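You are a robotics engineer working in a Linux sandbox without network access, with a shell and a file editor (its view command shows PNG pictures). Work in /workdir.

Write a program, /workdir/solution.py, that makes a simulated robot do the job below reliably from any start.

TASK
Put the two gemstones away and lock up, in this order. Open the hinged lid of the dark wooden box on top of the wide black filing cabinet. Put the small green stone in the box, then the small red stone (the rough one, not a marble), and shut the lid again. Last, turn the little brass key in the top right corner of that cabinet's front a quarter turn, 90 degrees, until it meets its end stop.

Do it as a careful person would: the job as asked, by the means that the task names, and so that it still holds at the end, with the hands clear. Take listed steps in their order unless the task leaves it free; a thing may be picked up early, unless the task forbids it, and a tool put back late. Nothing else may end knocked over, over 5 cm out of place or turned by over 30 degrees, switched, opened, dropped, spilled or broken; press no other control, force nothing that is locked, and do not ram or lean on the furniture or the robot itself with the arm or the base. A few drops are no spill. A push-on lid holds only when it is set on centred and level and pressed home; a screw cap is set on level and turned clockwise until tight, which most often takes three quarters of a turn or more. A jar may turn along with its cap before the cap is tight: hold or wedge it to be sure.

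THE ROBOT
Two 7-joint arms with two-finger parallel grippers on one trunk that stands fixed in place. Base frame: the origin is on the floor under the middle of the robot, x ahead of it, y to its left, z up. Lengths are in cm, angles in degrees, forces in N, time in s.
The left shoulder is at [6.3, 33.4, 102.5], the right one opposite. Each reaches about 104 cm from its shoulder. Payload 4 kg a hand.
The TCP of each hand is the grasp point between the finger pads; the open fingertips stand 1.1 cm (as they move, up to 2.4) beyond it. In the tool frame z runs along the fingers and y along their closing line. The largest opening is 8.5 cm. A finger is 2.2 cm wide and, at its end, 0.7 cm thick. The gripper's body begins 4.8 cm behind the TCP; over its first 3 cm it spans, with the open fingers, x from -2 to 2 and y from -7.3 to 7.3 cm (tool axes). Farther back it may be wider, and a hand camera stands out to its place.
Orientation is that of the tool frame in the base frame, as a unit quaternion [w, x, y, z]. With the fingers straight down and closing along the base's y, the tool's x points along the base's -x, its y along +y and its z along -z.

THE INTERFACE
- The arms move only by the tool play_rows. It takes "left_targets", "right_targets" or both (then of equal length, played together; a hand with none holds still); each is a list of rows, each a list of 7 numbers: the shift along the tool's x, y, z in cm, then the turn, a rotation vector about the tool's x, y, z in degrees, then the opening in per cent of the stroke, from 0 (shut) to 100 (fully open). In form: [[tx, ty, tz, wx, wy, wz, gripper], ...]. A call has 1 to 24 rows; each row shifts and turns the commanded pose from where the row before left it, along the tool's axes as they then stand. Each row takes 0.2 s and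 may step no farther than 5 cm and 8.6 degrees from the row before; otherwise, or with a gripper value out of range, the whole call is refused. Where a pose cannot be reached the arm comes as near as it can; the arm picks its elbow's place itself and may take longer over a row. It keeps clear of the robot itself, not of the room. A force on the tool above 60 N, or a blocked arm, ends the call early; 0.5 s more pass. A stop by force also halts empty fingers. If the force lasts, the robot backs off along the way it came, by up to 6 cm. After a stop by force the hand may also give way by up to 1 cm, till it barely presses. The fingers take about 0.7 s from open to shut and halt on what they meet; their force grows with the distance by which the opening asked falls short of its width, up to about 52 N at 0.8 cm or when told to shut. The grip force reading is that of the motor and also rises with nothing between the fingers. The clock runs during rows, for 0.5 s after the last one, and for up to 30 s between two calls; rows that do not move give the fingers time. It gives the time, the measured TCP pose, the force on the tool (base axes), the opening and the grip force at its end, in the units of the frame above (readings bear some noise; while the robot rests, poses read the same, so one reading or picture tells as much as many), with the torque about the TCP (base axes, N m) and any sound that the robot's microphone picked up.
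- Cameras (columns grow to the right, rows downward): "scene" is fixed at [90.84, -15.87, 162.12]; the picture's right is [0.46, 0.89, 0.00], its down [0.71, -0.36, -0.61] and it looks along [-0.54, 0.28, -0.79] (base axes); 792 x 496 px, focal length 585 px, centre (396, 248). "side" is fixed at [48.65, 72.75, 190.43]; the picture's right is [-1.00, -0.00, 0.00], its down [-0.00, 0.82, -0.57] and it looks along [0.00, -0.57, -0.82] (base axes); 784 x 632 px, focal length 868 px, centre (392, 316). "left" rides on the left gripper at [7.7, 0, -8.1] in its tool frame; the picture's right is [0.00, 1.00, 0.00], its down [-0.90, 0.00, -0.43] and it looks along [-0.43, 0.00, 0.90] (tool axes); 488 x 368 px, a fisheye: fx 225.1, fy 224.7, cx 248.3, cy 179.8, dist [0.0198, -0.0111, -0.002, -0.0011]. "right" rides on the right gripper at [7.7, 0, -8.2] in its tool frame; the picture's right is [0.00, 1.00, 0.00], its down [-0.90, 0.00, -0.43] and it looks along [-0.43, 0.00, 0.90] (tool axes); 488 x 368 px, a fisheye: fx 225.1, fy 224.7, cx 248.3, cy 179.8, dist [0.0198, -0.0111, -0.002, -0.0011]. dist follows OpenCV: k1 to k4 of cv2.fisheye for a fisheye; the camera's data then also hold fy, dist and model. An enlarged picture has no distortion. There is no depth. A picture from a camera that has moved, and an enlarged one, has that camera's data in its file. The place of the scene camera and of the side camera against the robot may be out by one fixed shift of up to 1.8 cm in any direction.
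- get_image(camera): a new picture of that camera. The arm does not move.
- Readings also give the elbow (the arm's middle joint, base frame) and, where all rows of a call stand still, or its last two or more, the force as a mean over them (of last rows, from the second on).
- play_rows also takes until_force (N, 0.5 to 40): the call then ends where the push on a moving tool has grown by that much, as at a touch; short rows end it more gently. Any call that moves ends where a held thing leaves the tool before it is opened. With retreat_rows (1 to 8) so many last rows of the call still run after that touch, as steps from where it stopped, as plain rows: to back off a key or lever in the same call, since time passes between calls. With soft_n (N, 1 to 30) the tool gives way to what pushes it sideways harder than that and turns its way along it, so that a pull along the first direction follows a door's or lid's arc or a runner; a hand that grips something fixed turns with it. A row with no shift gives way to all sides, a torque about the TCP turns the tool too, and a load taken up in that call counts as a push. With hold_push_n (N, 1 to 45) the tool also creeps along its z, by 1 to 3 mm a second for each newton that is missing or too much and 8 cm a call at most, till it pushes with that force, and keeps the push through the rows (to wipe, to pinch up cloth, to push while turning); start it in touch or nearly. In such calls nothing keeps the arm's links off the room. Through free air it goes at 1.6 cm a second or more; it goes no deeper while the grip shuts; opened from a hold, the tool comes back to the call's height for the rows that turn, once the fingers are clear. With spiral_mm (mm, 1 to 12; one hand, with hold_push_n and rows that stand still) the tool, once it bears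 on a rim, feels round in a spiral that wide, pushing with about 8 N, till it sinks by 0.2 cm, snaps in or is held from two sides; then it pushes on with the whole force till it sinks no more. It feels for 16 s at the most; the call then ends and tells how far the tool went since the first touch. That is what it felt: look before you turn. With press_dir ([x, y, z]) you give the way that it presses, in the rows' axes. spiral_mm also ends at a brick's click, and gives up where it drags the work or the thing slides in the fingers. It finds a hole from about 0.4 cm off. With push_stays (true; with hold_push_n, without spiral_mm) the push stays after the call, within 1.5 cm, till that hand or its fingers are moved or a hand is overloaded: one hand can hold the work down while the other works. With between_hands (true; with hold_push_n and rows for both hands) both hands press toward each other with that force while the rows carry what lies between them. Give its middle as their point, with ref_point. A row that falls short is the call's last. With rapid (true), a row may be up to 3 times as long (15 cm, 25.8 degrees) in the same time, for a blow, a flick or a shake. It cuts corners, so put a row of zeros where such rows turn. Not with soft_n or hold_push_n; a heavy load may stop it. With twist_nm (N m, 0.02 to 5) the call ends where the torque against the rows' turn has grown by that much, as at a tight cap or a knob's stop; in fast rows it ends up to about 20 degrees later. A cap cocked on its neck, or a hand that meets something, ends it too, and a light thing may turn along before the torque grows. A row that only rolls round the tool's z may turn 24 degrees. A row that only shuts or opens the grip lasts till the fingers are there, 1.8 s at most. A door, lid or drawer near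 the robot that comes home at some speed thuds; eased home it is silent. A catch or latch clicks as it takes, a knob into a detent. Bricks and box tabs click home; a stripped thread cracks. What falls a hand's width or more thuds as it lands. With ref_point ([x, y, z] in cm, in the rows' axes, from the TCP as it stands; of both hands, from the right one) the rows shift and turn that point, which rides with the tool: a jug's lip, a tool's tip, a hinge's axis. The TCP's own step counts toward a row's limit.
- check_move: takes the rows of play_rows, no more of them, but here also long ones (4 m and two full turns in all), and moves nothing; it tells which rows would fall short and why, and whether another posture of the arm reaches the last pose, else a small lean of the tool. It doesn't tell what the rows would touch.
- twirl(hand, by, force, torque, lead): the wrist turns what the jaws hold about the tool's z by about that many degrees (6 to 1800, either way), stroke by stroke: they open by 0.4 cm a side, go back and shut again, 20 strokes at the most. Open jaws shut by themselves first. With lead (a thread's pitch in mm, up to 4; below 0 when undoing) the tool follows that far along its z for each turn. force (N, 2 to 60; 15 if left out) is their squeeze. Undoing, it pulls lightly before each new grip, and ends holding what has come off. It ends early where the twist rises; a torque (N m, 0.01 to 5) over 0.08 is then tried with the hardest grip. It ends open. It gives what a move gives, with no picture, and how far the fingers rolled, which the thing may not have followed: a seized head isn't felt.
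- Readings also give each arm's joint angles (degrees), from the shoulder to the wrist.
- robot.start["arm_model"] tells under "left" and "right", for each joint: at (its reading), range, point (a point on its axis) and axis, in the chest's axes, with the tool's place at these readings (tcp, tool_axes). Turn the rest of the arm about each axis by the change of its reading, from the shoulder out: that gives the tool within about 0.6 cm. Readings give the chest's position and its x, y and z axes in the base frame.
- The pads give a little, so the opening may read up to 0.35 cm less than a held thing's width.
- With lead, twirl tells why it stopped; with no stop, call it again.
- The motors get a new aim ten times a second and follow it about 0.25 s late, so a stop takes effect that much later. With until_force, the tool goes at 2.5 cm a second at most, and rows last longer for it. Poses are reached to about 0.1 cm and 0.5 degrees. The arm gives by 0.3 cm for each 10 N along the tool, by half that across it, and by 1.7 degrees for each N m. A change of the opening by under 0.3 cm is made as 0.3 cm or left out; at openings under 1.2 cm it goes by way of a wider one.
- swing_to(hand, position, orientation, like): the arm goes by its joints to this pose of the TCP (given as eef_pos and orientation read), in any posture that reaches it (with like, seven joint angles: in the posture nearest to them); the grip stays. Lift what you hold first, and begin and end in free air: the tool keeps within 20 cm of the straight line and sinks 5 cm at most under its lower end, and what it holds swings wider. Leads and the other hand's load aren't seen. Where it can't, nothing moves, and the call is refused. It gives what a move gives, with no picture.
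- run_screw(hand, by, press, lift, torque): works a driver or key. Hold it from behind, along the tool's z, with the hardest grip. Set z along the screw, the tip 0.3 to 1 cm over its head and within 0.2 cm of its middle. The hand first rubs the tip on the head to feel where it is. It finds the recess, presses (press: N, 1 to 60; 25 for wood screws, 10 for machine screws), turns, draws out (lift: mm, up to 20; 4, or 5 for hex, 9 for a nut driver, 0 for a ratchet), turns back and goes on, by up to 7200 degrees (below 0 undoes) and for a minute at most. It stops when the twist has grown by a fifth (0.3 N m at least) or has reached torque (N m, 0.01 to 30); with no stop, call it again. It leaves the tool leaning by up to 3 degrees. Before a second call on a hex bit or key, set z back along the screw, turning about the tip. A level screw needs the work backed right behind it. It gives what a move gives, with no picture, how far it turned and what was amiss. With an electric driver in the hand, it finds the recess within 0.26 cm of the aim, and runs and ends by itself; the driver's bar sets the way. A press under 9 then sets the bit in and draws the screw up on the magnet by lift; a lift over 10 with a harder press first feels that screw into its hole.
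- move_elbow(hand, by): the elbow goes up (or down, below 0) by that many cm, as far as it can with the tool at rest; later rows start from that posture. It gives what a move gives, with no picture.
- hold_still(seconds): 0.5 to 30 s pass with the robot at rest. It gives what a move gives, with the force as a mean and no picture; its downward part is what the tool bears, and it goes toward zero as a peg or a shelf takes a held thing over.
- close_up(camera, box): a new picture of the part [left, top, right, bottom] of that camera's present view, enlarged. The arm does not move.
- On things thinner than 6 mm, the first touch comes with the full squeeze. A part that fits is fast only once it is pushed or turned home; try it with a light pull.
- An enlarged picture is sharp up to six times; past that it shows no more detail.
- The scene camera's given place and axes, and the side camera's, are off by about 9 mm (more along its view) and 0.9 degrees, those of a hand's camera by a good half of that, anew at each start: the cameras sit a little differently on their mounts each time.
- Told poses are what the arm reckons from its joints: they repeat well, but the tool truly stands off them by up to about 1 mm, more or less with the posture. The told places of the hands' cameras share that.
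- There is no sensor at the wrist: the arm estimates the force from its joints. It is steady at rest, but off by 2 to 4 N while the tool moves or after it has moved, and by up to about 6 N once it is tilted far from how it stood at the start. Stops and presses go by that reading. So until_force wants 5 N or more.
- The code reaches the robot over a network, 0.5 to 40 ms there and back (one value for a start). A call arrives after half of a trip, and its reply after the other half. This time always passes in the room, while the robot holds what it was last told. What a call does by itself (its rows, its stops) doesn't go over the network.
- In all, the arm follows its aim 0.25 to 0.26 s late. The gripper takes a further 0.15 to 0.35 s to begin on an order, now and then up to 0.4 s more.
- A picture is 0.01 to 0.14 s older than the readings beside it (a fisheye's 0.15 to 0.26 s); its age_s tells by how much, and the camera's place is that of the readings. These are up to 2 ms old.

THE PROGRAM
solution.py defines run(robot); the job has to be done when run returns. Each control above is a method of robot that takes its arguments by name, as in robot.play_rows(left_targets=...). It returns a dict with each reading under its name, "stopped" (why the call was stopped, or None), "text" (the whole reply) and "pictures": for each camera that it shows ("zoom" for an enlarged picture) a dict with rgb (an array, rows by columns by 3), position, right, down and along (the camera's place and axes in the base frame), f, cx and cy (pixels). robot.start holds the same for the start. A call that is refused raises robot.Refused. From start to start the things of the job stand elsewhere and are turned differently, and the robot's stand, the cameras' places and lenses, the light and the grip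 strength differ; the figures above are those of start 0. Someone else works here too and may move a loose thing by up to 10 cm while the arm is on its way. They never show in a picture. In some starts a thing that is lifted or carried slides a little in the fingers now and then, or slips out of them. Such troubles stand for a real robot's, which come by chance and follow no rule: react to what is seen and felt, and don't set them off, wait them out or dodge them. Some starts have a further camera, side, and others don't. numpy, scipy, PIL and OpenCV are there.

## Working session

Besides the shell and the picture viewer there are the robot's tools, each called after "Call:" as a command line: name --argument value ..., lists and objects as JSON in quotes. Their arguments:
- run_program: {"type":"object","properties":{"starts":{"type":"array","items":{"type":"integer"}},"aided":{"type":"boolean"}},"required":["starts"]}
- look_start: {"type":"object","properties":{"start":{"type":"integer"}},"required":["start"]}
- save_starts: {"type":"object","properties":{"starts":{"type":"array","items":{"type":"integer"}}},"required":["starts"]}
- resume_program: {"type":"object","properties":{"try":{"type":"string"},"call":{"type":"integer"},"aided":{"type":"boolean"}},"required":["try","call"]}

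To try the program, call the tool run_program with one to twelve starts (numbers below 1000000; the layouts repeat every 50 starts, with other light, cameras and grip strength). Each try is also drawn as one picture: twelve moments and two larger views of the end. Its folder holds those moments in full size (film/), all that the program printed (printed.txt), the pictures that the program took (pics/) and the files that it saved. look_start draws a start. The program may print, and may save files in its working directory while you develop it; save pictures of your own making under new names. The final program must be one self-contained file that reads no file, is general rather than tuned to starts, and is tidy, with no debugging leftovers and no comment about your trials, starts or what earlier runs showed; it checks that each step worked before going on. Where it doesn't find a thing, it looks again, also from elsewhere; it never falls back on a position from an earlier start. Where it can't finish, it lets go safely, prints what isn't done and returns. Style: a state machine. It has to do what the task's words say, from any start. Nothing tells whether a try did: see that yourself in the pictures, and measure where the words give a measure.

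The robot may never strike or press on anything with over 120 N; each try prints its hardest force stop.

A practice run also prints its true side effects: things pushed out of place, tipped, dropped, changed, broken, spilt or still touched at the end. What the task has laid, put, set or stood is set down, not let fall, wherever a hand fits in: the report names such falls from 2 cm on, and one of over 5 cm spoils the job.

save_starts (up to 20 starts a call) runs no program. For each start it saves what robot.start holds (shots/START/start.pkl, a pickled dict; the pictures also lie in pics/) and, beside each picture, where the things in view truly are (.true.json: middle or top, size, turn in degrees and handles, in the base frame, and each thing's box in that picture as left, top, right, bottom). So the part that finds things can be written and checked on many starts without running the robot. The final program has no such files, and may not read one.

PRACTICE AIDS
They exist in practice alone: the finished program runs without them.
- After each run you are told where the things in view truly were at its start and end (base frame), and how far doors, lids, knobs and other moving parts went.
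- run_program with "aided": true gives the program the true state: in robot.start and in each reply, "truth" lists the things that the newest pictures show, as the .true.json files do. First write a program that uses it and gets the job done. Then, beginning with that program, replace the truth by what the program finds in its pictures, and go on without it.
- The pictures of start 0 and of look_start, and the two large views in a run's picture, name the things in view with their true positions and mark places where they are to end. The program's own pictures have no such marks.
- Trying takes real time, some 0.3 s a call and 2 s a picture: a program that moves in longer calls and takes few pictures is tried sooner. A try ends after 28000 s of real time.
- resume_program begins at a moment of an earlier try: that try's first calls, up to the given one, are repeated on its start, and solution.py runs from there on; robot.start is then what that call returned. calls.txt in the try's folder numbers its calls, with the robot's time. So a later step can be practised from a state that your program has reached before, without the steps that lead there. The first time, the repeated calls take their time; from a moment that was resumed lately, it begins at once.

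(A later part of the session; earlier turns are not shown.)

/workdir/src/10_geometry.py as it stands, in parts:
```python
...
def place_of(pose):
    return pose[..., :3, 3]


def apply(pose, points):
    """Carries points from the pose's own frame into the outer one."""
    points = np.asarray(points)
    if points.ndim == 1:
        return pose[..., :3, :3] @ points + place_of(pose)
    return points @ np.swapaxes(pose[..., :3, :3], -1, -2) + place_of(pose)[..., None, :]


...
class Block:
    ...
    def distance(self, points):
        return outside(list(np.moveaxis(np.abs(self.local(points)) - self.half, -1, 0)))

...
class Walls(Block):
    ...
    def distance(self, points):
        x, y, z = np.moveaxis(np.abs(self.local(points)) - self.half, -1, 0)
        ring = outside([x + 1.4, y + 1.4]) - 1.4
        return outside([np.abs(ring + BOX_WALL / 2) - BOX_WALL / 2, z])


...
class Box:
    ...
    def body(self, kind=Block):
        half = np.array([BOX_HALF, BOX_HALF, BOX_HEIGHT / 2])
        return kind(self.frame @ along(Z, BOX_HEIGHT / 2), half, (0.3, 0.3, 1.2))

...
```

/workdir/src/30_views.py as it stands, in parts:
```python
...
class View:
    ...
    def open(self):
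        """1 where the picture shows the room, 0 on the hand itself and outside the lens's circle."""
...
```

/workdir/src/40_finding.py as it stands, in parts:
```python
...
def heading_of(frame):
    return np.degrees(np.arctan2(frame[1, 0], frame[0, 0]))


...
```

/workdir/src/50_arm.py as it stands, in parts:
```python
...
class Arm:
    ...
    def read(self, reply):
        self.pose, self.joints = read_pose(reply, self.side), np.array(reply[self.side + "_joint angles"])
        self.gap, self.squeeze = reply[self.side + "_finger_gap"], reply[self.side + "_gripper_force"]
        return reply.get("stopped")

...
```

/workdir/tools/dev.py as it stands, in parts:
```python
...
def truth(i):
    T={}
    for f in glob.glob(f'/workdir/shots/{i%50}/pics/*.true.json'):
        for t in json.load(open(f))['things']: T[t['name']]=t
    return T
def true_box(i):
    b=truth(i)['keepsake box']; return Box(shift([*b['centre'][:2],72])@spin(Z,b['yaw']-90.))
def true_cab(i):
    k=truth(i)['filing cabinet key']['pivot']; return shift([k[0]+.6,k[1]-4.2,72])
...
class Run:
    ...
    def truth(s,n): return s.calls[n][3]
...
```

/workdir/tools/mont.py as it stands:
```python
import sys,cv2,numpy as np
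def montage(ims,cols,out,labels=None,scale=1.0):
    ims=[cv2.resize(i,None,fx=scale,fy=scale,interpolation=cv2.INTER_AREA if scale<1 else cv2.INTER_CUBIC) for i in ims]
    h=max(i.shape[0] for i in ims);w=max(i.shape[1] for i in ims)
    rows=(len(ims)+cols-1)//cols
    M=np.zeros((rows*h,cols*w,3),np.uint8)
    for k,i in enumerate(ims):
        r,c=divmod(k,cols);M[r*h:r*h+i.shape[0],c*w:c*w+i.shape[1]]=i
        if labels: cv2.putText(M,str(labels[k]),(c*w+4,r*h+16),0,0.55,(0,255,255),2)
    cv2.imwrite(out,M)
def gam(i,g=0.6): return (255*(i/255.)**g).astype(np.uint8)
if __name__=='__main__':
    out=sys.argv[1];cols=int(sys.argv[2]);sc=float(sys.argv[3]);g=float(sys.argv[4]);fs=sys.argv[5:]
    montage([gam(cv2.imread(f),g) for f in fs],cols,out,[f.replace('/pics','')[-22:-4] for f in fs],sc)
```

```bash
cd /workdir && cat src/30_views.py src/40_finding.py
```

```text
# ---------------------------------------------------------------- pictures

class View:
    """A picture with its camera; mount is the correction of the camera's pose, in its own axes."""

    def __init__(self, picture, mount=np.eye(4), tool=None, gap=STROKE, cast=None):
        self.told = shift(picture["position"])
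        self.told[:3, :3] = np.transpose([picture["right"], picture["down"], picture["along"]])
        self.pose, self.tool, self.gap = self.told @ mount, tool, gap
        self.focal = np.array([picture["f"], picture.get("fy", picture["f"])])
        self.centre = np.array([picture["cx"], picture["cy"]]) - 0.5
        self.lens = picture["dist"] if picture.get("model") == "fisheye" else None
        self.rgb = picture["rgb"].astype(np.float32)
        self.cast = self.own_cast() if cast is None else cast

    @property
    def eye(self):
        return place_of(self.pose)

    def project(self, points, pose=None):
        pose = self.pose if pose is None else pose
        local = (points - place_of(pose)) @ pose[:3, :3]
        flat, depth = local[..., :2], local[..., 2:]
        if self.lens is None:
            return self.centre + self.focal * flat / np.maximum(depth, 0.01)
        radius = np.linalg.norm(flat, axis=-1, keepdims=True) + 1e-9
        angle = np.arctan2(radius, depth)
        return self.centre + self.focal * flat / radius * angle * np.polyval([*self.lens[::-1], 1], angle ** 2)

    def at(self, image, points):
        return sample(image, self.project(points))

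    def scale(self, points):
        """Pixels to the cm at these points."""
        return self.focal[0] / np.linalg.norm(points - self.eye, axis=-1)

    def open(self):
        """1 where the picture shows the room, 0 on the hand itself and outside the lens's circle."""
        mask = np.ones(self.rgb.shape[:2], np.float32)
        if self.lens is not None:
            rows, columns = np.indices(mask.shape)
            mask[np.hypot(columns - self.centre[0], rows - self.centre[1]) > self.focal[0]] = 0
        if self.tool is not None:
            centres, radii = hand_balls(round(self.gap, 1))
            ahead = (centres[:, 2] > -9.6) & (np.abs(centres[:, 0]) < 3)
            centres, radii = apply(self.tool, centres[ahead]), radii[ahead]
            for pixel, radius in zip(self.project(centres), self.scale(centres) * (1.15 * radii + 0.2)):
                cv2.circle(mask, tuple(int(c) for c in pixel.clip(-9999, 9999)), int(radius), 0, -1)
        return mask

    def own_cast(self):
        """The colour cast, as logarithms, taking the dark parts of the picture to be grey."""
        shown = blur(self.rgb, 1.0)[self.open > 0]
        dark = shown[shown.sum(1) <= np.percentile(shown.sum(1), 35)] + 4
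        return np.median(np.log(dark / dark.mean(1, keepdims=True)), 0)

    def tones(self):
        """Brightness, redness and yellowness, on a logarithmic scale."""
        rgb = blur(self.rgb, 0.6 if self.lens is not None else 0.9)
        red, green, blue = np.moveaxis(np.log(rgb + 4) - self.cast, -1, 0)
        return np.dstack([0.5 * np.log(rgb.mean(-1) + 8), red - green, 0.6 * (green - blue)]).astype(np.float32)

    def soft_tones(self):
        return blur(self.tones, 1.3 if self.lens is not None else 3.0)

    def sees(self, points, blocks=()):
        seen = self.at(self.open, points) > 0.99
        for block in blocks:
            seen &= ~block.hides(points, self.eye)
        return seen


def sample(image, pixels):
    """The image at these pixels, interpolated; 0 outside of it."""
    flat = pixels.reshape(-1, 2).astype(np.float32)
    rows = np.pad(flat, ((0, -len(flat) % 1024), (0, 0))).reshape(-1, 1024, 2)
    values = cv2.remap(image, rows, None, cv2.INTER_LINEAR).reshape((-1,) + image.shape[2:])
    return values[:len(flat)].reshape(pixels.shape[:-1] + image.shape[2:])


def blur(image, pixels):
    return cv2.GaussianBlur(image, (0, 0), pixels)


def plane(frame, xs, ys, z=0.0):
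    """A raster of points in a frame's xy plane; rows go along x."""
    x, y = np.meshgrid(xs, ys, indexing="ij")
    return apply(frame, np.stack([x, y, np.full(x.shape, z)], -1).reshape(-1, 3)).reshape(x.shape + (3,))


def cross_cuts(pixels, offsets):
    """For edges given by their two ends' pixels: the unit normals, and rows of pixels across them."""
    first, last = pixels[..., 0, :], pixels[..., 1, :]
    normal = unit((last - first)[..., ::-1] * [1, -1] + 1e-9)
    spots = np.linspace(first, last, 7, axis=-2)
    return normal, spots[..., None, :, :] + np.asarray(offsets)[:, None, None] * normal[..., None, None, :]


def edge_steps(image, pixels, width):
    """By how much the image changes across each edge."""
    sides = sample(image, cross_cuts(pixels, (-width, width))[1]).mean(-2)
    return np.linalg.norm(sides[..., 1, :] - sides[..., 0, :], axis=-1)


def snap_edges(image, pixels, reach):
    """For each edge, the strongest step in the image within reach: its normal, its line's level, its strength."""
    offsets = np.arange(-np.ceil(2 * reach) - 4, np.ceil(2 * reach) + 5) / 2
    normal, cuts = cross_cuts(pixels, offsets)
    profiles = sample(image, cuts).mean(-2)
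    steps = np.linalg.norm(profiles[:, 4:] - profiles[:, :-4], axis=-1)
    peaks = (steps[:, 1:-1] >= steps[:, :-2]) & (steps[:, 1:-1] >= steps[:, 2:])
    best = (peaks * steps[:, 1:-1] * np.exp(-0.5 * (offsets[3:-3] / reach) ** 2)).argmax(1)
    rows = np.arange(len(best))
    before, peak, after = (steps[rows, best + k] for k in range(3))
    offset = offsets[3:-3][best] + np.clip(0.25 * (after - before) / (2 * peak - before - after + 1e-9), -0.3, 0.3)
    return normal, (normal * pixels.mean(1)).sum(-1) + offset, peak * peaks[rows, best]


def fit_edges(outlines, guess, spread, reaches, begin=None, contrast=0.12):
    """Fits a model's edges to those in the pictures; returns its values and the share of edges that agree.

    outlines(values) lists, for each picture, its image and a function from values to the edges' end pixels.
    """
    guess = np.array(guess, float)
    values = guess if begin is None else begin
    for reach in reaches:
        marks = [(pixels, *snap_edges(image, pixels(values), reach)) for image, pixels in outlines(values)
                 if len(pixels(values))]
        if not marks:
            return values, 0.0
        weights = np.tanh(np.concatenate([mark[3] for mark in marks]) / contrast) ** 2

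        def misses(trial):
            return np.concatenate([(normal * pixels(trial).mean(1)).sum(-1) - level for pixels, normal, level, _ in marks])

        def residuals(trial):
            miss = misses(trial)
            return np.concatenate([weights * miss / 0.6 / np.hypot(1, miss / (0.35 * reach + 0.2)) ** 0.85,
                                   (trial - guess) / spread])

        values = least_squares(residuals, values, x_scale=spread, max_nfev=25).x
    return values, float(np.mean(weights * (np.abs(misses(values)) < 1.0)))


def pieces(ends, count):
    """Cuts edges, given by their ends, into shorter ones."""
    ends = np.asarray(ends, float)
    cuts = np.linspace(ends[:, 0], ends[:, 1], count + 1, axis=1)
    return np.stack([cuts[:, :-1], cuts[:, 1:]], 2).reshape(-1, 2, 3)


def mount_pose(values):
    values = np.asarray(values)
    return shift(values[..., :3]) @ spin(values[..., 3:], np.ones(values.shape[:-1]))


def pad_outline(gap):
    """The edges of the finger pads that the hand's camera sees against the room."""
    y, tip, edges = gap / 2, fingertip(gap), []
    for side in (1, -1):
        inner, outer = side * y, side * (y + PAD_THICKNESS)
        edges += [[(1.03, inner + 0.12 * side, tip - 0.2), (1.03, outer - 0.12 * side, tip - 0.2)]]
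        if gap > 4:
            edges += list(pieces([[(-0.6, inner, tip), (0.6, inner, tip)]], 2))
            edges += list(pieces([[(-1.1, inner, tip - 0.6), (-1.1, inner, tip - 3.2)]], 3))
        else:
            edges += [[(1.1, outer - 0.07 * side, tip - 0.45), (1.1, outer - 0.07 * side, tip - 0.9)]]
    return np.array(edges)


def calibrate(shut, spread):
    """How a hand's camera truly sits, from pictures at one pose with the fingers shut and spread."""
    change = np.abs(np.log(blur(shut.rgb, 0.7) + 25) - np.log(blur(spread.rgb, 0.7) + 25))
    edges = apply(shut.tool, np.concatenate([pad_outline(shut.gap), pad_outline(spread.gap)]))
    local = apply(np.linalg.inv(shut.told), edges.reshape(-1, 3))
    play = np.array([0.35, 0.35, 0.35, 0.35, 0.35, 0.35])

    def pixels(values):
        moved = apply(np.linalg.inv(mount_pose(values)), local)
        return shut.project(moved, np.eye(4)).reshape(moved.shape[:-2] + (-1, 2, 2))

    coarse = blur(np.minimum(change, 0.5), 2.5)

    def rate(values):
        return -edge_steps(coarse, pixels(values), 4.0).mean(-1)

    across, down, depth = grid(np.arange(-1.2, 1.21, 0.06), np.arange(-1.2, 1.21, 0.06), np.arange(-0.9, 0.91, 0.3))
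    trials = np.pad(np.stack([across, down, depth], -1), ((0, 0), (0, 3)))
    rough = refine(rate, trials[rate(trials).argmin()], [0.04, 0.04, 0.15, 0, 0, 0.6], rounds=5, count=120)[0][0]
    image = blur(np.abs(shut.rgb - spread.rgb), 0.7) / 120
    found, agreeing = fit_edges(lambda _: [(image, pixels)], np.zeros(6), play, (5, 2.5, 1.5), begin=rough)
    return mount_pose(found) if agreeing > 0.45 else None

# ---------------------------------------------------------------- finding the things

BRIGHT, RED, YELLOW = range(3)


def standing(values, height=CABINET_HEIGHT):
    """Upright frames from rows of x, y and heading."""
    values = np.asarray(values, float)
    return shift(values[..., :3] * [1, 1, 0] + height * Z) @ spin(Z, values[..., 2])


def heading_of(frame):
    return np.degrees(np.arctan2(frame[1, 0], frame[0, 0]))


def ramp(values, low, high):
    return np.clip((values - low) / (high - low), 0, 1)


def peaks(scores, count, apart):
    """The highest local maxima of a map, as (row, column)."""
    scores = scores.astype(np.float32)
    found = np.argwhere((scores >= cv2.dilate(scores, np.ones((apart, apart)))) & (scores > 0))
    return [tuple(spot) for spot in found[np.argsort(-scores[tuple(found.T)])[:count]]]


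def carry(frames, edges):
    """Edges, given by their ends, carried by one frame or by many."""
    return apply(frames, edges.reshape(-1, 3)).reshape(frames.shape[:-2] + edges.shape)


def in_sight(view, edges, blocks=()):
    return view.sees(np.linspace(edges[:, 0], edges[:, 1], 3), blocks).all(0)


def over_top(cabinet, height, step, rim=0.0):
    """A raster over the free part of the cabinet's top."""
    return plane(cabinet, np.arange(-rim, CABINET_DEPTH - TRAY_DEPTH + 1, step),
                 np.arange(-rim, CABINET_WIDTH + 0.5, step), height)


def find_cabinet(views):
    """The top's front right corner, from the dark cabinet's outline against the floor and the wall."""
    low, far, wide = -CABINET_HEIGHT, CABINET_DEPTH - TRAY_DEPTH, CABINET_WIDTH
    edges = pieces([[(0, 0, 0), (0, wide, 0)], [(0, 0, 0), (far, 0, 0)], [(0, 0, 0), (0, 0, low)],
                    [(0, 0, low), (0, wide, low)], [(0, 0, low), (far, 0, low)]], 8)
    middles, outward = edges.mean(1), np.repeat([Z - X, Z - Y, -X - Y, -2 * (X + Z), -2 * (Y + Z)], 8, axis=0)
    x, y = grid(np.arange(35, 80, 0.7), np.arange(-45, 10, 0.7))
    corners, score = np.stack([x, y, np.full(len(x), CABINET_HEIGHT)], -1)[:, None], 0
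    for view in views:
        inner, outer = (view.at(view.soft_tones[..., BRIGHT], corners + middles + k * outward) for k in (-1.2, 1.2))
        seen = view.sees(corners + middles + outward) & view.sees(corners + middles - outward)
        score = score + (np.tanh((outer - inner) / 0.3) * seen).sum(-1)

    def outlines(values):
        body = block_between(standing(values), (0, 0, low), (CABINET_DEPTH, wide, 0)).grown(-0.2)
        shown = [(view, edges[in_sight(view, carry(standing(values), edges), [body])]) for view in views]
        return [(view.tones, lambda trial, view=view, some=some: view.project(carry(standing(trial), some)))
                for view, some in shown]

    best = score.argmax()
    values, agreeing = fit_edges(outlines, [x[best], y[best], 0], [1.5, 1.5, 1.5], (5, 3, 2), contrast=0.2)
    return standing(values) if agreeing > 0.15 else None


def box_from(values):
    return Box(standing(values), values[..., 3])


def box_values(box):
    return np.array([*box.frame[:2, 3], heading_of(box.frame), box.angle])


def box_evidence(views, values):
    """How much the pictures look like a box with each of these places, headings and lid angles."""
    boxes = box_from(values)
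    lids = boxes.lid_frame() @ shift(LID_MIDDLE)
    square = np.array([[-1, -1, 1], [1, -1, 1], [1, 1, 1], [-1, 1, 1], [-1, -1, 1.0]])
    square = pieces(np.stack([square[:-1], square[1:]], 1), 2)
    edges = np.concatenate([carry(lids, square * LID_HALF), carry(lids, square[:6] * LID_HALF * [1, 1, -1]),
                            carry(boxes.frame, square[:6] * [BOX_HALF, BOX_HALF, BOX_HEIGHT])], 1)
    wood = apply(lids, plane(np.eye(4), *[np.linspace(-5.5, 5.5, 4)] * 2).reshape(-1, 3))
    tabs = apply(boxes.lid_frame(), TAB_MIDDLE + 0.15 * X)
    total = 0
    for view in views:
        steps = edge_steps(view.soft_tones, view.project(edges), 2.5 if view.lens is not None else 7)
        total = (total + 2 * (np.tanh(steps / 0.15) * view.sees(edges.mean(-2))).mean(-1)
                 + (np.tanh((view.at(view.soft_tones[..., RED], wood) - 0.03) / 0.08) * view.sees(wood)).mean(-1)
                 + 0.7 * ramp(view.at(view.soft_tones[..., YELLOW], tabs), 0.04, 0.2) * view.sees(tabs))
    return total / len(views)


def shown_edges(view, box):
    """The edges of the body, the lid and the tab that a view shows, each in its block's frame."""
    solid = [block.grown(-0.04 - 0.6 * max(block.rounding)) for block in box.blocks()]
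    parts = [pieces(block.edges(view.eye, outline_only=count == 1), count) for block, count in zip(box.blocks(), (4, 7, 1))]
    return [edges[in_sight(view, carry(block.frame, edges), solid)] for block, edges in zip(box.blocks(), parts)]


def edge_pixels(view, parts, values):
    edges = [carry(block.frame, edges) for block, edges in zip(box_from(values).blocks(), parts)]
    return view.project(np.concatenate(edges, -3))


def tab_contrast(view, box, values):
    """By how much a tab placed by the values is yellower than what lies round it; 0 if box hides its tab."""
    inner = np.outer([-1, 0, 1], Y)
    if not view.sees(apply(box.tab().frame, inner), [box.body(), box.lid()]).all():
        return 0 * values[..., 0]
    outer = pieces(box.tab().grown(0.35).edges(view.eye, outline_only=True), 2).mean(1)
    frames, yellow = box_from(values).tab().frame, view.tones[..., YELLOW]
    return view.at(yellow, apply(frames, inner)).mean(-1) - view.at(yellow, apply(frames, outer)).mean(-1)


def fit_box(views, box, play=0.5, swing=3.0):
    """Refines a box by the edges of its body, lid and tab; also gives the share of them that agree."""
    def outlines(values):
        shown = [shown_edges(view, box_from(values)) for view in views]
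        return [(view.tones, functools.partial(edge_pixels, view, [body, lid, np.tile(tab, (3, 1, 1))]))
                for view, (body, lid, tab) in zip(views, shown)]

    pixels = max(view.scale(place_of(box.tab().frame)) for view in views)
    reaches = np.geomspace(max(3, pixels * play), 1.5, 3)
    values, agreeing = fit_edges(outlines, box_values(box), [0.5, 0.5, 2.0, swing if box.angle else 1e-3], reaches)
    return Box(standing(values), max(values[3], 0.0) if box.angle else 0.0), agreeing


def track_box(views, box, play=1.5):
    """The box, if it stands about as given: first its tab is placed, then the box is swung about the tab."""
    shown = [shown_edges(view, box) for view in views]

    def rate(values, parts):
        total = 0
        for view, edges in zip(views, shown):
            total = total + np.tanh(tab_contrast(view, box, values) / 0.15)
            edges = [some if wanted else some[:0] for some, wanted in zip(edges, parts)]
            if sum(map(len, edges)):
                width = max(1.5, 0.15 * view.scale(place_of(box.tab().frame)))
                total = total + 2 * np.tanh(edge_steps(view.tones, edge_pixels(view, edges, values), width) / 0.15).mean(-1)
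        return total

    steps = np.linspace(-play, play, 25)
    moved = box_values(box) + np.stack(grid(steps, steps, [0], [0]), -1)
    scores = rate(moved, (False, True, True)) - 0.15 * len(views) * np.linalg.norm(moved - box_values(box), axis=1) / play
    fits = []
    for row, column in peaks(scores.reshape(25, 25) + 9, 3, 3):
        values = moved[25 * row + column]
        swung = values + np.stack(grid([0], [0], np.arange(-6, 6.1, 1), np.arange(-9, 9.1, 1) if box.angle else [0]), -1)
        swung[:, :2] += (place_of(box_from(values).tab().frame) - place_of(box_from(swung).tab().frame))[:, :2]
        found, agreeing = fit_box(views, box_from(swung[rate(swung, (True, True, True)).argmax()]), 0.2)
        brass = max(tab_contrast(view, found, box_values(found)) for view in views)
        fits.append((agreeing + 0.2 * ramp(brass, 0, 0.15), found))
    score, found = max(fits, key=lambda fit: fit[0])
    track_box.score = score
    return found if score > 0.4 else None


def likely_boxes(views, scene, angle):
    """A few places and headings at which the lid would cover a patch of dark wood."""
    spots = over_top(scene.cabinet, 0, 1.5).reshape(-1, 3)
    spots = spots[clearance(spots[:, None] + Z, BOX_HALF - 1, scene.clutter.get("goblet", [])) > 0]
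    index, headings = grid(np.arange(len(spots)), np.arange(0, 360, 12.0))
    trials = np.column_stack([spots[index, :2], headings, np.full(len(index), angle)])
    across, sideways = grid(*[(-9, -5.5, 0, 5.5, 9)] * 2)
    beyond = np.maximum(abs(across), abs(sideways)) > 7
    points = apply(box_from(trials).lid_frame() @ shift(LID_MIDDLE), np.stack([across, sideways, 0 * across], -1))
    wood = sum(ramp(view.at(view.soft_tones[..., RED] * view.open, points), 0, 0.14) for view in views)
    scores, found = wood[:, ~beyond].mean(1) - 0.6 * wood[:, beyond].mean(1), []
    for _ in range(12):
        found.append(trials[scores.argmax()])
        scores[(np.abs((trials - found[-1] + 180) % 360 - 180) < [5, 5, 40, 1]).all(1)] = -9
    return found


def find_box(views, scene, angles):
    """The box, with its lid near one of these angles."""
    def rate(values):
        return -box_evidence(views, values)

    def improved(guesses, spread, rounds, count):
        found = [refine(rate, guess, [spread, spread, 5 * spread, 8 * spread * (guess[3] > 0)], rounds, count)
                 for guess in guesses]
        return [values[0] for values, costs in sorted(found, key=lambda pair: pair[1][0])]

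    guesses = improved([guess for angle in angles for guess in likely_boxes(views, scene, angle)], 1.0, 2, 60)
    best = improved(guesses[:4], 0.5, 5, 60)[0]
    if best[3] == 0:
        best = improved([best + [0, 0, turn, 0] for turn in (0, 90, 180, 270)], 0.1, 1, 20)[0]
    box, agreeing = fit_box(views, box_from(best))
    return box if agreeing > 0.2 else None


def find_goblet(views, scene):
    """The goblet, by the circle of its rim."""
    _, height, radius = GOBLET_PROFILE[-1]
    circle = apply(spin(Z, np.arange(0, 361, 15.0)), radius * X)
    edges = np.stack([circle[:-1], circle[1:]], 1)
    middles, score = over_top(scene.cabinet, height, 0.7).reshape(-1, 3), 0
    for view in views:
        inner, outer = (view.at(view.soft_tones, middles[:, None] + k * circle) for k in (0.88, 1.17))
        score = score + (np.tanh((inner - outer).sum(-1) / 0.15) * view.sees(middles[:, None] + circle)).mean(-1)
    if score.max() < 0.8:
        return []

    def outlines(values):
        shown = [(view, edges[in_sight(view, edges + values)]) for view in views]
        return [(view.tones, lambda trial, view=view, some=some: view.project(some + trial)) for view, some in shown]

    foot = fit_edges(outlines, middles[score.argmax()], [0.6, 0.6, 0.01], (4, 2, 1.5))[0] - height * Z
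    return [Column(foot + low * Z, high - low, radius + 0.1) for low, high, radius in GOBLET_PROFILE]


def find_dish(views, scene):
    """The yellow dish that holds the marbles."""
    points = over_top(scene.cabinet, DISH_HEIGHT - 0.5, 0.3)
    yellow = np.mean([ramp(view.at(view.tones[..., YELLOW] - 0.4 * np.abs(view.tones[..., RED]), points), 0.05, 0.15)
                      * view.sees(points) for view in views], 0)
    score = cv2.filter2D(yellow, -1, cv2.getStructuringElement(cv2.MORPH_ELLIPSE, (23, 23)) / 400.0)
    spots = peaks(score - 0.22, 1, 9)
    return [Column(points[spot] - Z * (DISH_HEIGHT - 0.5), DISH_HEIGHT, DISH_RADIUS) for spot in spots]


def spot_stone(views, stone, points, hidden, step):
    """The place in a raster that most looks like the stone in any one view, if there is one."""
    shares = [ramp(view.at(view.tones[..., RED], points), *stone.tint) * ~hidden(view) for view in views]
    scores = np.sort([blur(share.astype(np.float32), 0.9 / step) for share in shares], 0)
    spots = peaks((scores[-1] > 0.35) * scores[-3:].sum(0), 1, 3)
    return points[spots[0]] if spots else None


def find_stone(views, scene, stone):
    """The middle of a stone that lies on the cabinet's top, outside the dish and the box."""
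    points = over_top(scene.cabinet, 1.3, 0.25)
    in_dish = clearance(points[..., None, :], 0.2, scene.clutter.get("dish", [])) < 0
    blocks = [scene.box.body().grown(0.3), scene.box.lid().grown(0.3)]
    found = spot_stone(views, stone, points, lambda view: in_dish | ~view.sees(points, blocks), 0.25)
    return None if found is None else found + Z * (STONE_HEIGHT / 2 - 1.3)


def find_stowed(views, box, stone):
    """The middle of a stone that lies in the open box."""
    inner = np.arange(-6.2, 6.21, 0.2)
    points, screens = plane(box.frame, inner, inner, BOX_FLOOR + 1.3), box.walls() + [box.lid()]
    found = spot_stone(views, stone, points, lambda view: ~view.sees(points, screens), 0.2)
    return None if found is None else found + Z * (STONE_HEIGHT / 2 - 1.3)


def measure_stone(view, scene, stone):
    """A stone's middle and heading from close by, if it lies about where it was last seen."""
    span = np.arange(-5, 5, 0.08)
    points = plane(shift(stone.middle), span, span, 0.25)
    screens = [scene.box.body(), scene.box.lid()]
    share = ramp(view.at(view.tones[..., RED], points), *stone.tint) * view.sees(points, screens)
    share[clearance(points[..., None, :], -0.5, scene.clutter.get("dish", [])) < 0] = 0
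    mask = (blur(share.astype(np.float32), 2.5) > 0.3).astype(np.uint8)
    outlines = cv2.findContours(mask, cv2.RETR_EXTERNAL, cv2.CHAIN_APPROX_NONE)[0]
    if not outlines:
        return None
    moments = cv2.moments(cv2.convexHull(max(outlines, key=cv2.contourArea)))
    if not 0.25 < moments["m00"] * 0.08 ** 2 / (stone.length * stone.width) < 1.6:
        return None
    middle = points[int(round(moments["m01"] / moments["m00"])), int(round(moments["m10"] / moments["m00"]))]
    slant = (middle - view.eye)[:2] / (middle - view.eye)[2]
    spread = np.array([[moments["mu02"], moments["mu11"]], [moments["mu11"], moments["mu20"]]]) * 0.08 ** 2 / moments["m00"]
    spread -= np.outer(slant, slant) * (STONE_HEIGHT / 4) ** 2
    return middle - 0.25 * Z, np.degrees(np.arctan2(2 * spread[0, 1], spread[0, 0] - spread[1, 1])) / 2


def fit_key(views, key, play):
    """Refines the key by the edges of its bow; also gives the share of them that agree."""
    def key_from(values):
        return Key(standing([*values[:2], heading_of(key.frame)], values[2]), values[3])

    def pixels(view, edges, values):
        return view.project(carry(key_from(values).bow().frame, edges))

    def outlines(values):
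        bow, found = key_from(values).bow(), []
        for view, image in zip(views, images):
            edges = pieces([ends for ends in bow.edges(view.eye) if np.ptp(ends[:, 1]) < 0.01], 3)
            found.append((image, functools.partial(pixels, view, edges[in_sight(view, carry(bow.frame, edges))])))
        return found

    images = [view.tones * np.float32([0.6, 0.5, 1.5]) for view in views]
    reaches = np.geomspace(max(3, play * max(view.scale(place_of(key.frame)) for view in views)), 1.5, 4)
    values, agreeing = fit_edges(outlines, [*place_of(key.frame), key.angle], [0.4, 0.4, 0.4, 10], reaches)
    return key_from(values), agreeing


def track_key(views, key):
    """The key, from several guesses at its angle."""
    fits = [fit_key(views, replace(key, angle=key.angle + turn), play) for turn in (-8, 0, 8) for play in (0.12, 0.3)]
    return max(fits, key=lambda fit: fit[1])[0]


def find_key(views, cabinet):
    """The brass that stands out of the top right corner of the cabinet's front."""
    x, y, z = grid([-BOW_OUT], np.arange(0.5, 12, 0.25), np.arange(-8, -0.5, 0.25))
    points = apply(cabinet, np.stack([x, y, z], -1))
    seen = np.array([view.sees(points) for view in views])
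    brass = np.array([ramp(view.at(view.soft_tones[..., YELLOW], points), 0.06, 0.3) for view in views])
    scores = (brass * seen).sum(0) / np.maximum(seen.sum(0), 2)
    if scores.max() < 0.25:
        return None
    middle = points[scores > 0.8 * scores.max()].mean(0)
    frame = standing([*middle[:2], heading_of(cabinet)], middle[2])
    fits = [fit_key(views, Key(frame, angle), 0.5) for angle in range(0, 91, 18)]
    key, agreeing = max(fits, key=lambda fit: fit[1])
    return track_key(views, key) if agreeing > 0.25 else None
```

```bash
cd /workdir && cat tools/dev.py tools/evalbox.py tools/vis.py tools/build.sh tools/par.sh; ls tools runs
```

```text
import sys,time,pickle,json,glob,os
sys.path.insert(0,'/workdir/tools')
for _f in sorted(glob.glob('/workdir/src/[0-8]*.py')): exec(compile(open(_f).read(),_f,'exec'))
from mont import montage,gam
np.set_printoptions(precision=2,suppress=True,linewidth=200)
def truth(i):
    T={}
    for f in glob.glob(f'/workdir/shots/{i%50}/pics/*.true.json'):
        for t in json.load(open(f))['things']: T[t['name']]=t
    return T
def true_box(i):
    b=truth(i)['keepsake box']; return Box(shift([*b['centre'][:2],72])@spin(Z,b['yaw']-90.))
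def true_cab(i):
    k=truth(i)['filing cabinet key']['pivot']; return shift([k[0]+.6,k[1]-4.2,72])
def meta(i):
    out={}
    for x in pickle.load(open(f'/workdir/runs/008_start{i}/meta.pkl','rb')):
        T=shift(x['pose'][0]); T[:3,:3]=x['pose'][1]; out[x['tag'],x['hand']]=(x['pic'],T,x['gap'])
    return out
SETS=(0,52,103,64,118,69,78,132)
def u8(a,lo=0,hi=255):
    a=np.clip((a-lo)/(hi-lo)*255,0,255).astype(np.uint8)
    return a[...,::-1].copy() if a.ndim==3 else cv2.cvtColor(a,cv2.COLOR_GRAY2BGR)
class Run:
    def __init__(s,d):
        s.raw,s.calls=pickle.load(open(f'/workdir/runs/{d}/views.pkl','rb')); s.cache={}
    def view(s,i):
        if i not in s.cache:
            p,a,k,t=s.raw[i]; p=dict(p); p['rgb']=cv2.imdecode(p['rgb'],1) if p['rgb'].ndim<3 else p['rgb']
            v=View(p,*a,**k); v.t=t; v.idx=i; s.cache[i]=v
        return s.cache[i]
    def un(s,x):
        if isinstance(x,tuple) and len(x)==2 and isinstance(x[1],dict) and isinstance(x[0],str): return globals()[x[0]](**{k:s.un(v) for k,v in x[1].items()})
        if isinstance(x,dict): return {k:s.un(v) for k,v in x.items()}
        if isinstance(x,list): return [s.un(v) for v in x]
        return x
    def args(s,n):
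        name,t,a,tr=s.calls[n]; a=list(a)
        a[0]=[s.view(i) for i in a[0]] if isinstance(a[0],list) else s.view(a[0])
        return [a[0]]+[s.un(x) for x in a[1:]]
    def truth(s,n): return s.calls[n][3]
    def tbox(s,n):
        T=s.truth(n); b=T['keepsake box']; l=T.get('keepsake box lid')
        return Box(shift([*b['centre'][:2],72])@spin(Z,b['yaw']-90.),float(l['now']) if l else 0.)
def img(v,g=0.6,s=1):
    im=u8(255*(np.clip(v.rgb,0,255)/255)**g)
    return cv2.resize(im,None,fx=s,fy=s,interpolation=cv2.INTER_CUBIC) if s!=1 else im
def draw(im,v,edges,c=(0,255,0),s=1):
    for e in np.asarray(edges).reshape(-1,2,3):
        p=(v.project(np.linspace(e[0],e[1],8))+.5)*s-.5
        cv2.polylines(im,[np.round(p.clip(-5000,5000)*8).astype(np.int32)],False,c,1,cv2.LINE_AA,3)
    return im
def drawbox(im,v,b,c=(0,255,0),s=1):
    for bl in (b.body(),b.lid(),b.tab()): draw(im,v,carry(bl.frame,bl.edges(v.eye)),c,s)
    return im
def sheet(ims,name,cols=3,h=None):
    h=h or max(i.shape[0] for i in ims)
    ims=[cv2.resize(i,(int(i.shape[1]*h/i.shape[0]),h),interpolation=cv2.INTER_AREA) if i.shape[0]!=h else i for i in ims]
    rows=[np.hstack(ims[k:k+cols]) for k in range(0,len(ims),cols)]; w=max(r.shape[1] for r in rows)
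    cv2.imwrite('/workdir/view/'+name+'.jpg',np.vstack([np.pad(r,((0,0),(0,w-r.shape[1]),(0,0))) for r in rows]),[1,90])
exec(open('/workdir/tools/dev.py').read())
def exact(R,n):
    T=R.truth(n); b=T['keepsake box']; l=T['keepsake box lid']
    a=np.array(l['axis']); h1=np.degrees(np.arctan2(a[0],-a[1])); h=b['yaw']-90.; h+=0.5*((h1-h+180)%360-180)
    B=Box(standing([*b['centre'][:2],h]),float(l['now']) if l['now']>.5 else 0.)
    e=np.mean([np.zeros(3),np.array(l['pivot'])-place_of(B.lid_frame()),np.array(l['handles'][0])-place_of(B.tab().frame)],0)
    return Box(shift(e*[1,1,0])@B.frame,B.angle)
def err(b,t):
    d=box_values(b)-box_values(t); d[2]=(d[2]+180)%360-180
    return np.r_[d[:2]@t.frame[:2,:2],d[2:]], t.tab().local(place_of(b.tab().frame))
if __name__=='__main__':
  for d in sys.argv[1:]:
    R=Run(d)
    for n,c in enumerate(R.calls):
        if c[0] not in('fit_box','track_box') or R.calls[n-1][0]=='find_box' and c[0]=='fit_box': continue
        vs,b=R.args(n)[:2]; t=exact(R,n); t0=time.time()
        f=track_box(vs,b)
        print(n,len(vs),f'a{t.angle:.0f} d{np.linalg.norm(vs[-1].eye-place_of(t.tab().frame)):.0f}','prior',err(b,t)[1].round(1),'fit',*(err(f,t) if f else [None]),f'{track_box.score:.2f} {time.time()-t0:.1f}s')
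import sys,re,numpy as np
np.set_printoptions(precision=2,suppress=True,linewidth=200)
for d in sys.argv[1:]:
    st=''; out=[]
    for l in open(f'/workdir/runs/{d}/log.txt'):
        w=l.split()
        if len(w)==3 and w[2].isupper(): st=w[2][:4].lower()
        if len(w)>2 and w[2] in('track_box','find_box'):
            m=re.search(r'true\[(.*?)\] err\[(.*?)\] tab\[(.*?)\]',l); sc=re.search(r'score (\S+)',l)
            if not m: out.append(f'{w[2][0]}{w[3]}{st} None {sc and sc[1]}'); continue
            t,e,tab=(np.array(x.split(),float) for x in m.groups())
            bad=np.abs(tab).max()>(.8 if w[2][0]=='f' else .3 if st in('open','shut') else .5) or abs(e[2])>2.5 or abs(e[3])>3
            if bad or (st in('open','shut') and len(out)<12): out.append(f"{'!' if bad else ''}{w[2][0]}{w[3]}{st}{t[3]:.0f} {tab}"+(f' {e} {sc and sc[1]}' if bad else ''))
    print(d,' | '.join(re.sub(r'\s+',' ',o).replace('[ ','[').replace('0.','.') for o in out[:12]))
#!/bin/bash
cd /workdir
if [ "$1" = final ]; then cat src/[1-8]*.py > solution.py; else cat src/*.py > solution.py; fi
python3 -m py_compile solution.py && wc -l solution.py
#!/bin/bash
# usage: par.sh script mode
export OMP_NUM_THREADS=1
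python3 $1 $2 $(seq 0 19) > /tmp/o1 2>&1 & python3 $1 $2 $(seq 20 39) >/tmp/o2 2>&1; wait; cat /tmp/o1 /tmp/o2
runs:
003_start4
004_start4
005_start16
005_start4
006_start1
007_start32
007_start5
008_start0
008_start103
008_start118
008_start132
008_start52
008_start64
008_start69
008_start78
009_start0
009_start4
010_start1
010_start2
010_start3
010_start4
010_start5
010_start6
010_start7
010_start8
mounts.pkl

tools:
base.py
boxdims.py
build.sh
dev.py
e1.py
e2.py
e3.py
e4.py
e5.py
e6.py
evalbox.py
evalkey.py
handeye.py
keydims.py
kin.py
mont.py
par.sh
plantest.py
summ.py
util.py
vis.py
```

```bash
cd /workdir && cat > /tmp/a.py <<'E'
exec(open('/workdir/tools/dev.py').read())
rows=[]
for i in range(40):
    T=truth(i); c=true_cab(i); b=true_box(i); inv=np.linalg.inv(c)
    g,r=[apply(inv,np.array(T[n]['centre'])) for n in('malachite stone','jasper stone')]
    bb=apply(inv,place_of(b.frame))
    d=[b.body().distance(np.array(T[n]['centre'])) for n in('malachite stone','jasper stone')]
    print(i,place_of(c)[:2].round(),'box',bb[:2].round(),int(heading_of(b.frame)),'g',g[:2].round(1),'r',r[:2].round(1),np.round(d,1))
E
python3 /tmp/a.py; cat tools/plantest.py; grep -n -B3 -A12 "TROUBLE" runs/010_start6/log.txt | cut -c1-220 | head -60
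```

```text
0 [ 56. -13.] box [ 9. 14.] -77 g [ 5.1 30.9] r [18.2 32.6] [10.5 11. ]
1 [ 51. -18.] box [29.  7.] 109 g [12.6 22.9] r [17.9 35.1] [13.6 22.9]
2 [ 51. -18.] box [ 6. 12.] 91 g [ 6.1 22.3] r [18.2 16. ] [3.  5.3]
3 [ 56. -18.] box [34.  7.] 146 g [ 4.4 18.2] r [13.4 14. ] [24.  14.2]
4 [ 56. -18.] box [8. 6.] -171 g [15.1 19.6] r [20.6 36. ] [ 5.8 23.1]
5 [ 51. -18.] box [40.  7.] 82 g [14.6 28.4] r [ 7.3 20.3] [23.2 26.8]
6 [ 51. -13.] box [15. 14.] -7 g [ 1.3 15.8] r [12.8 29.1] [7.2 8. ]
7 [ 51. -23.] box [30.  7.] -116 g [ 7.6 12.8] r [ 5.2 18.9] [15.9 20.8]
8 [ 61. -18.] box [15.  8.] -2 g [18.2 22.6] r [20.3 29.4] [ 8.1 15. ]
9 [ 56. -18.] box [10. 12.] 29 g [ 3.7 26. ] r [16.8 35.9] [ 8.  14.4]
10 [ 61. -13.] box [18.  6.] 176 g [ 5.8 27.9] r [6.  8.3] [15.6  4.7]
11 [ 61. -13.] box [6. 7.] -80 g [14.3 27.3] r [ 3.  35.5] [12.8 22.1]
12 [ 56. -13.] box [19.  6.] 96 g [2.2 6.2] r [20.3 30.6] [10.1 17.2]
13 [ 51. -18.] box [27.  7.] -119 g [ 5.6 30.5] r [ 6.8 14.8] [23.2 14.3]
14 [ 56. -18.] box [29.  8.] 6 g [ 1.7 27.2] r [ 6.7 24.4] [24.1 18.4]
15 [ 56. -13.] box [ 6. 12.] -88 g [13.9 32.6] r [ 5.6 31.2] [13.6 12.4]
16 [ 56. -13.] box [10.  7.] 160 g [19.2 38.4] r [17.  20.1] [25.5  7.5]
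17 [ 61. -18.] box [16. 12.] 4 g [ 4.2 34.1] r [ 3.3 21.7] [16.7  6.3]
18 [ 51. -18.] box [36.  7.] 91 g [17.2 15.9] r [19.8 30.5] [11.9 18.9]
19 [ 56. -23.] box [ 8. 11.] -28 g [ 5.3 33.2] r [35.8 36.4] [12.5 28.9]
20 [ 61. -23.] box [11. 14.] -36 g [ 8.2 33.1] r [23.5 36.7] [ 9.4 18.9]
21 [ 61. -18.] box [5. 7.] -1 g [ 4.8 23.9] r [25.8 38. ] [ 9.5 27.3]
22 [ 56. -18.] box [12. 11.] 31 g [ 2.3 35.5] r [27.1 13.3] [18.8  7. ]
23 [ 51. -18.] box [17. 18.] -1 g [10.4 34.3] r [ 6.4 28.1] [9.3 5.1]
24 [ 56. -18.] box [11.  6.] -8 g [ 3.5 19.5] r [23.1 35.7] [ 5.6 23.9]
25 [ 61. -18.] box [22.  7.] -164 g [ 6.  31.3] r [21.2 31.3] [20.6 16.3]
26 [ 56. -18.] box [26.  8.] 1 g [ 3.7 16.6] r [13.8 31.7] [15.1 17.3]
27 [ 56. -13.] box [20.  7.] -89 g [10.7 34.6] r [ 5.  25.3] [20.9 14. ]
28 [ 56. -23.] box [26.  6.] 82 g [ 5.7 19.5] r [32.7 37.7] [15.9 25.4]
29 [ 56. -18.] box [13.  8.] 129 g [ 8.5 21.5] r [15.1 34.6] [ 6.4 17. ]
30 [ 51. -18.] box [30.  7.] -178 g [10.  3.] r [8.2 9.8] [13.1 14.7]
31 [ 56. -18.] box [17.  8.] 162 g [10.3 29.2] r [15.6 23.1] [12.9  7.1]
32 [ 51. -23.] box [18.  7.] -117 g [ 3.4 16.3] r [38.  37.9] [10.2 29.4]
33 [ 56. -18.] box [10.  9.] -49 g [25.2 12.4] r [19.4 36.1] [ 6.6 19.4]
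34 [ 51. -13.] box [ 8. 11.] 58 g [10.4 32.9] r [18.6 25.5] [13.2 11.1]
35 [ 51. -18.] box [35.  6.] 85 g [19.3 37.9] r [23.3 10.2] [26.3  4.9]
36 [ 61. -18.] box [16. 20.] -94 g [ 2.2 35.1] r [16.3 36.8] [10.7  9.9]
37 [ 51. -18.] box [23.  7.] 43 g [ 3.7 30. ] r [19.  26.9] [23.1 11.1]
38 [ 56. -23.] box [23.  7.] 120 g [ 6.3 13.4] r [ 7.8 29.4] [ 8.2 20. ]
39 [ 56. -18.] box [23.  8.] -109 g [21.4 26.3] r [ 4.3 17.2] [10.2 13.9]
import sys,time,pickle,json,glob
exec(open('/workdir/src/10_geometry.py').read()); exec(open('/workdir/src/20_planning.py').read())
def truth(i):
    T={}
    for f in glob.glob(f'/workdir/shots/{i%50}/pics/*.true.json'):
        for t in json.load(open(f))['things']: T[t['name']]=t
    return T
class FakeArm:
    def __init__(s,start,side):
        s.side=side; s.chain=Chain(start,side); sg=1 if side=='left' else -1
        q=s.chain.zero.copy(); q[6]-=180
        s.ready=s.chain.inverse((shift([38,sg*27,110])@hand_down(0.,36))[None],q[None],60,pull=.5)[0][0]
    def seeds(s):
        base=np.array([s.ready]*6); base[:,1]=30; base[:,3]=70; base[:,0]=15; base[:,2]=0; base[:,4]=0; base[:,5]=55
        base[:,6]=[-120,0,120,-120,0,120]; base[3:,5]=-45
        return base
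def make(i,lay=None):
    T=truth(i); key=np.array(T['filing cabinet key']['pivot']); b=T['keepsake box']
    sc=Scene(cabinet=shift([key[0],key[1]-3.5,72]))
    sc.box=Box(shift([*b['centre'][:2],72])@spin(Z,b['yaw']-90.))
    for n,nn,L,W in(('green','malachite stone',3.5,2.7),('red','jasper stone',4.0,3.1)):
        sc.stones.append(Stone(n,L,W,(),np.array(T[nn]['centre']),T[nn]['yaw']))
    k=key*[1,1,0]
    sc.clutter['goblet']=[Column(k+[33.5,20.5,72+a],b-a,r) for a,b,r in GOBLET_PROFILE]
    sc.clutter['dish']=[Column(k+[6,38.5,72],DISH_HEIGHT,DISH_RADIUS)]
    sc.clutter['rings']=[Column(k+[28,50.5,99],28,15)]
    return sc,key
start=pickle.load(open('/workdir/shots/0/start.pkl','rb')); A={s:FakeArm(start,s) for s in('left','right')}
np.set_printoptions(precision=1,suppress=True,linewidth=200)
if __name__=='__main__':
    print(A['left'].ready,A['right'].ready)
    for i in map(int,sys.argv[2:]) if len(sys.argv)>2 else range(40):
        sc,key=make(i); t=time.time()
        def show(p):
            if not p: return None
            d,tg=p.detail
            return f"c{p.cost:.1f} to{tg} "+(f"PINCH r{d.roll:.0f} l{d.lean} p{np.array(d.pitches)} b{d.bite}" if isinstance(d,Pinch) else f"FORK r{d.roll:.0f} y{d.yaw}")
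        if sys.argv[1]=='lid':
            T=((97,0),(90,1.5),(82,3),(74,4.5),(66,6))
            p=plan_lid(A['right'],sc,T); l=plan_lid(A['left'],sc,T) if not p or p.cost>4 else None
            print(i,show(p),'| L',show(l),f't{time.time()-t:.1f}',flush=True)
        if sys.argv[1]=='rest':
            sc.box.angle=97.; out=[]
            for st in sc.stones:
                r=[]
                for side in('right','left'):
                    p=plan_pick(A[side],sc,st)
                    if not p: r.append(side[0]+':-'); continue
                    held=np.linalg.inv(p.poses[-1])@shift(st.middle)@spin(Z,st.heading)
                    q=plan_stow(A[side],sc,st,held,st.breadth(p.detail[0]+90))
                    r.append(f"{side[0]}:c{p.cost:.1f} t{p.detail[1]} "+(f"s{q.cost:.1f} lift{q.detail:.1f}" if q else 's-'))
                    if q and p.cost+q.cost<8: break
                if q: st.middle=apply(q.poses[-1],place_of(held))
                out.append(' '.join(r))
            k=plan_key(A['right'],sc,shift(key-[2,0,0]),0.)
            print(i,' || '.join(out),'|| key',k and (round(float(k.cost),1),np.array(k.detail)),f't{time.time()-t:.1f}',flush=True)
66-  92.7 #59   measure_stone  [13] ([52.6   3.22 72.92], 87.39) green true [52.4, 3.1, 72.9] 118.0 0.0s 
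67-  94.3 #60   .rows r 1 g0 F [-0.2, -0.2, 1.5] T [0.04, -0.18, -0.02] gap 3.12 47.5 
68-  95.6 #61   .rows r 4 g0 F [1.3, -3.1, -2.1] T [0.5, -0.09, 0.07] gap 0.0 38.9 stopped in row 4 (right hand): the held thing left the tool; the commanded pose is now the heard: thud
69:  95.6 #61 TROUBLE the stone is not in the fingers
70-  95.6 #61 RECOVER
71-  96.6 #62 SURVEY
72-  96.6 #62   plan_look r  Plan c5.1 gap0.0 0 q[ 29.  41. -17.  35.  15.  81. -10.] 0.3s 
73-  96.6 #62   plan_transit r  3 0.7s 
74- 100.5 #63   .swing r [ 50.  -4. 108.] dq 2 
75- 102.9 #64   .swing r [ 50.  -9. 112.] dq 0 
76- 104.7 #65   .swing r [ 58.  -0. 114.] dq 0 
77- 106.5 #66   .swing r [ 65.   5. 114.] dq 1 
78- 108.2 #67   .rows r 1 g100 F [0.9, -0.4, -3.6] T [0.09, -0.26, 0.17] gap 8.52 0.0 
79- 109.3 #69   plan_look r  Plan c9.6 gap0.0 11 q[  3.  17. -25.  88. -12.  66.  65.] 0.1s 
80- 109.3 #69   plan_look r  Plan c9.6 gap0.0 11 q[  3.  17. -25.  88. -12.  66.  65.] 0.1s 
81- 109.3 #69   plan_look l  Plan c9.3 gap0.0 24 q[ 26.   9. -20. 100.   7.  29.  -6.] 0.1s 
--
122- 143.1 #92   plan_transit r  1 0.0s 
123- 145.9 #93   .swing r [ 78.  13. 118.] dq 1 
124- 146.9 #95   find_stone  [26] None green true [17.0, -15.8, 0.9] 73.0 0.1s 
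125: 146.9 #95 TROUBLE the green stone is not in sight
126- 146.9 #95 RECOVER
127- 148.1 #96 SURVEY
128- 148.1 #96   plan_look r  Plan c4.9 gap0.0 0 q[ 40.  40.  18.  36. -12.  81.  -0.] 0.2s 
129- 148.1 #96   plan_transit r  1 0.0s 
130- 150.7 #97   .swing r [ 65.   5. 114.] dq 0 
131- 151.8 #99   plan_look r  Plan c9.6 gap0.0 21 q[38.  3. 16. 99.  0. 41. -1.] 0.1s 
132- 151.8 #99   plan_look r  Plan c9.8 gap0.0 23 q[47.  8. 17. 81. -1. 68. -4.] 0.1s 
133- 151.8 #99   plan_look l  Plan c9.4 gap0.0 24 q[ 26.   9. -20. 100.   7.  29.  -6.] 0.1s 
134- 151.8 #99   plan_transit r  1 0.0s 
135- 153.9 #100   .swing r [ 57.  -1. 117.] dq 1 
136- 155.6 #101   .swing r [ 48.  -8. 116.] dq 1 
137- 156.7 #103   find_goblet  [27] (Col[84.33 11.98 72.  ]) 0.1s 
--
177- 189.3 #124   .swing l [ 69.  16. 115.] dq 0 
178- 191.9 #125   .swing l [90. 13. 99.] dq 2 
179- 192.9 #127   find_stone  [39] None green true [17.0, -15.8, 0.9] 73.0 0.1s 
180: 192.9 #127 TROUBLE the green stone is not in sight
181- 192.9 #127 RECOVER
182- 194.1 #128 SURVEY
183- 194.1 #128   plan_look l  Plan c4.6 gap0.0 1 q[16. 41. -5. 32. -3. 90. 20.] 0.3s 
184- 194.1 #128   plan_transit l  1 0.0s 
185- 197.5 #129   .swing l [ 68.   9. 114.] dq 0 
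186- 198.6 #131   plan_look l  Plan c9.6 gap0.0 18 q[ 24.  19. -13.  80.  -2.  71.  34.] 0.1s 
187- 198.6 #131   plan_look r  Plan c9.7 gap0.0 9 q[ 13.   5.  -9. 116. -57.  30.  80.] 0.1s 
188- 198.6 #131   plan_look l  Plan c9.9 gap0.0 47 q[ 47.  23.  -4.  73.  18.  50. -27.] 0.1s 
189- 198.6 #131   plan_transit l  1 0.0s 
190- 201.1 #132   .swing l [ 59.  18. 120.] dq 0 
191- 203.2 #133   .swing l [ 47.  27. 120.] dq 1 
192- 205.3 #134   .swing l [ 34.  33. 112.] dq 0 
--
230- 234.4 #154   plan_transit r  1 0.0s 
231- 236.9 #155   .swing r [77. 12. 99.] dq 0 
232- 237.9 #157   find_stone  [52] None green true [17.0, -15.8, 0.9] 73.0 0.1s 
233: 237.9 #157 TROUBLE the green stone is not in sight
234- 237.9 #157 RECOVER
235- 239.1 #158 SURVEY
236- 239.1 #158   plan_look r  Plan c5.3 gap0.0 14 q[ 27.  45.  20.  33. -21.  81.  15.] 0.2s 
237- 239.1 #158   plan_transit r  1 0.0s 
238- 242.4 #159   .swing r [ 73.  -5. 112.] dq 1 
```

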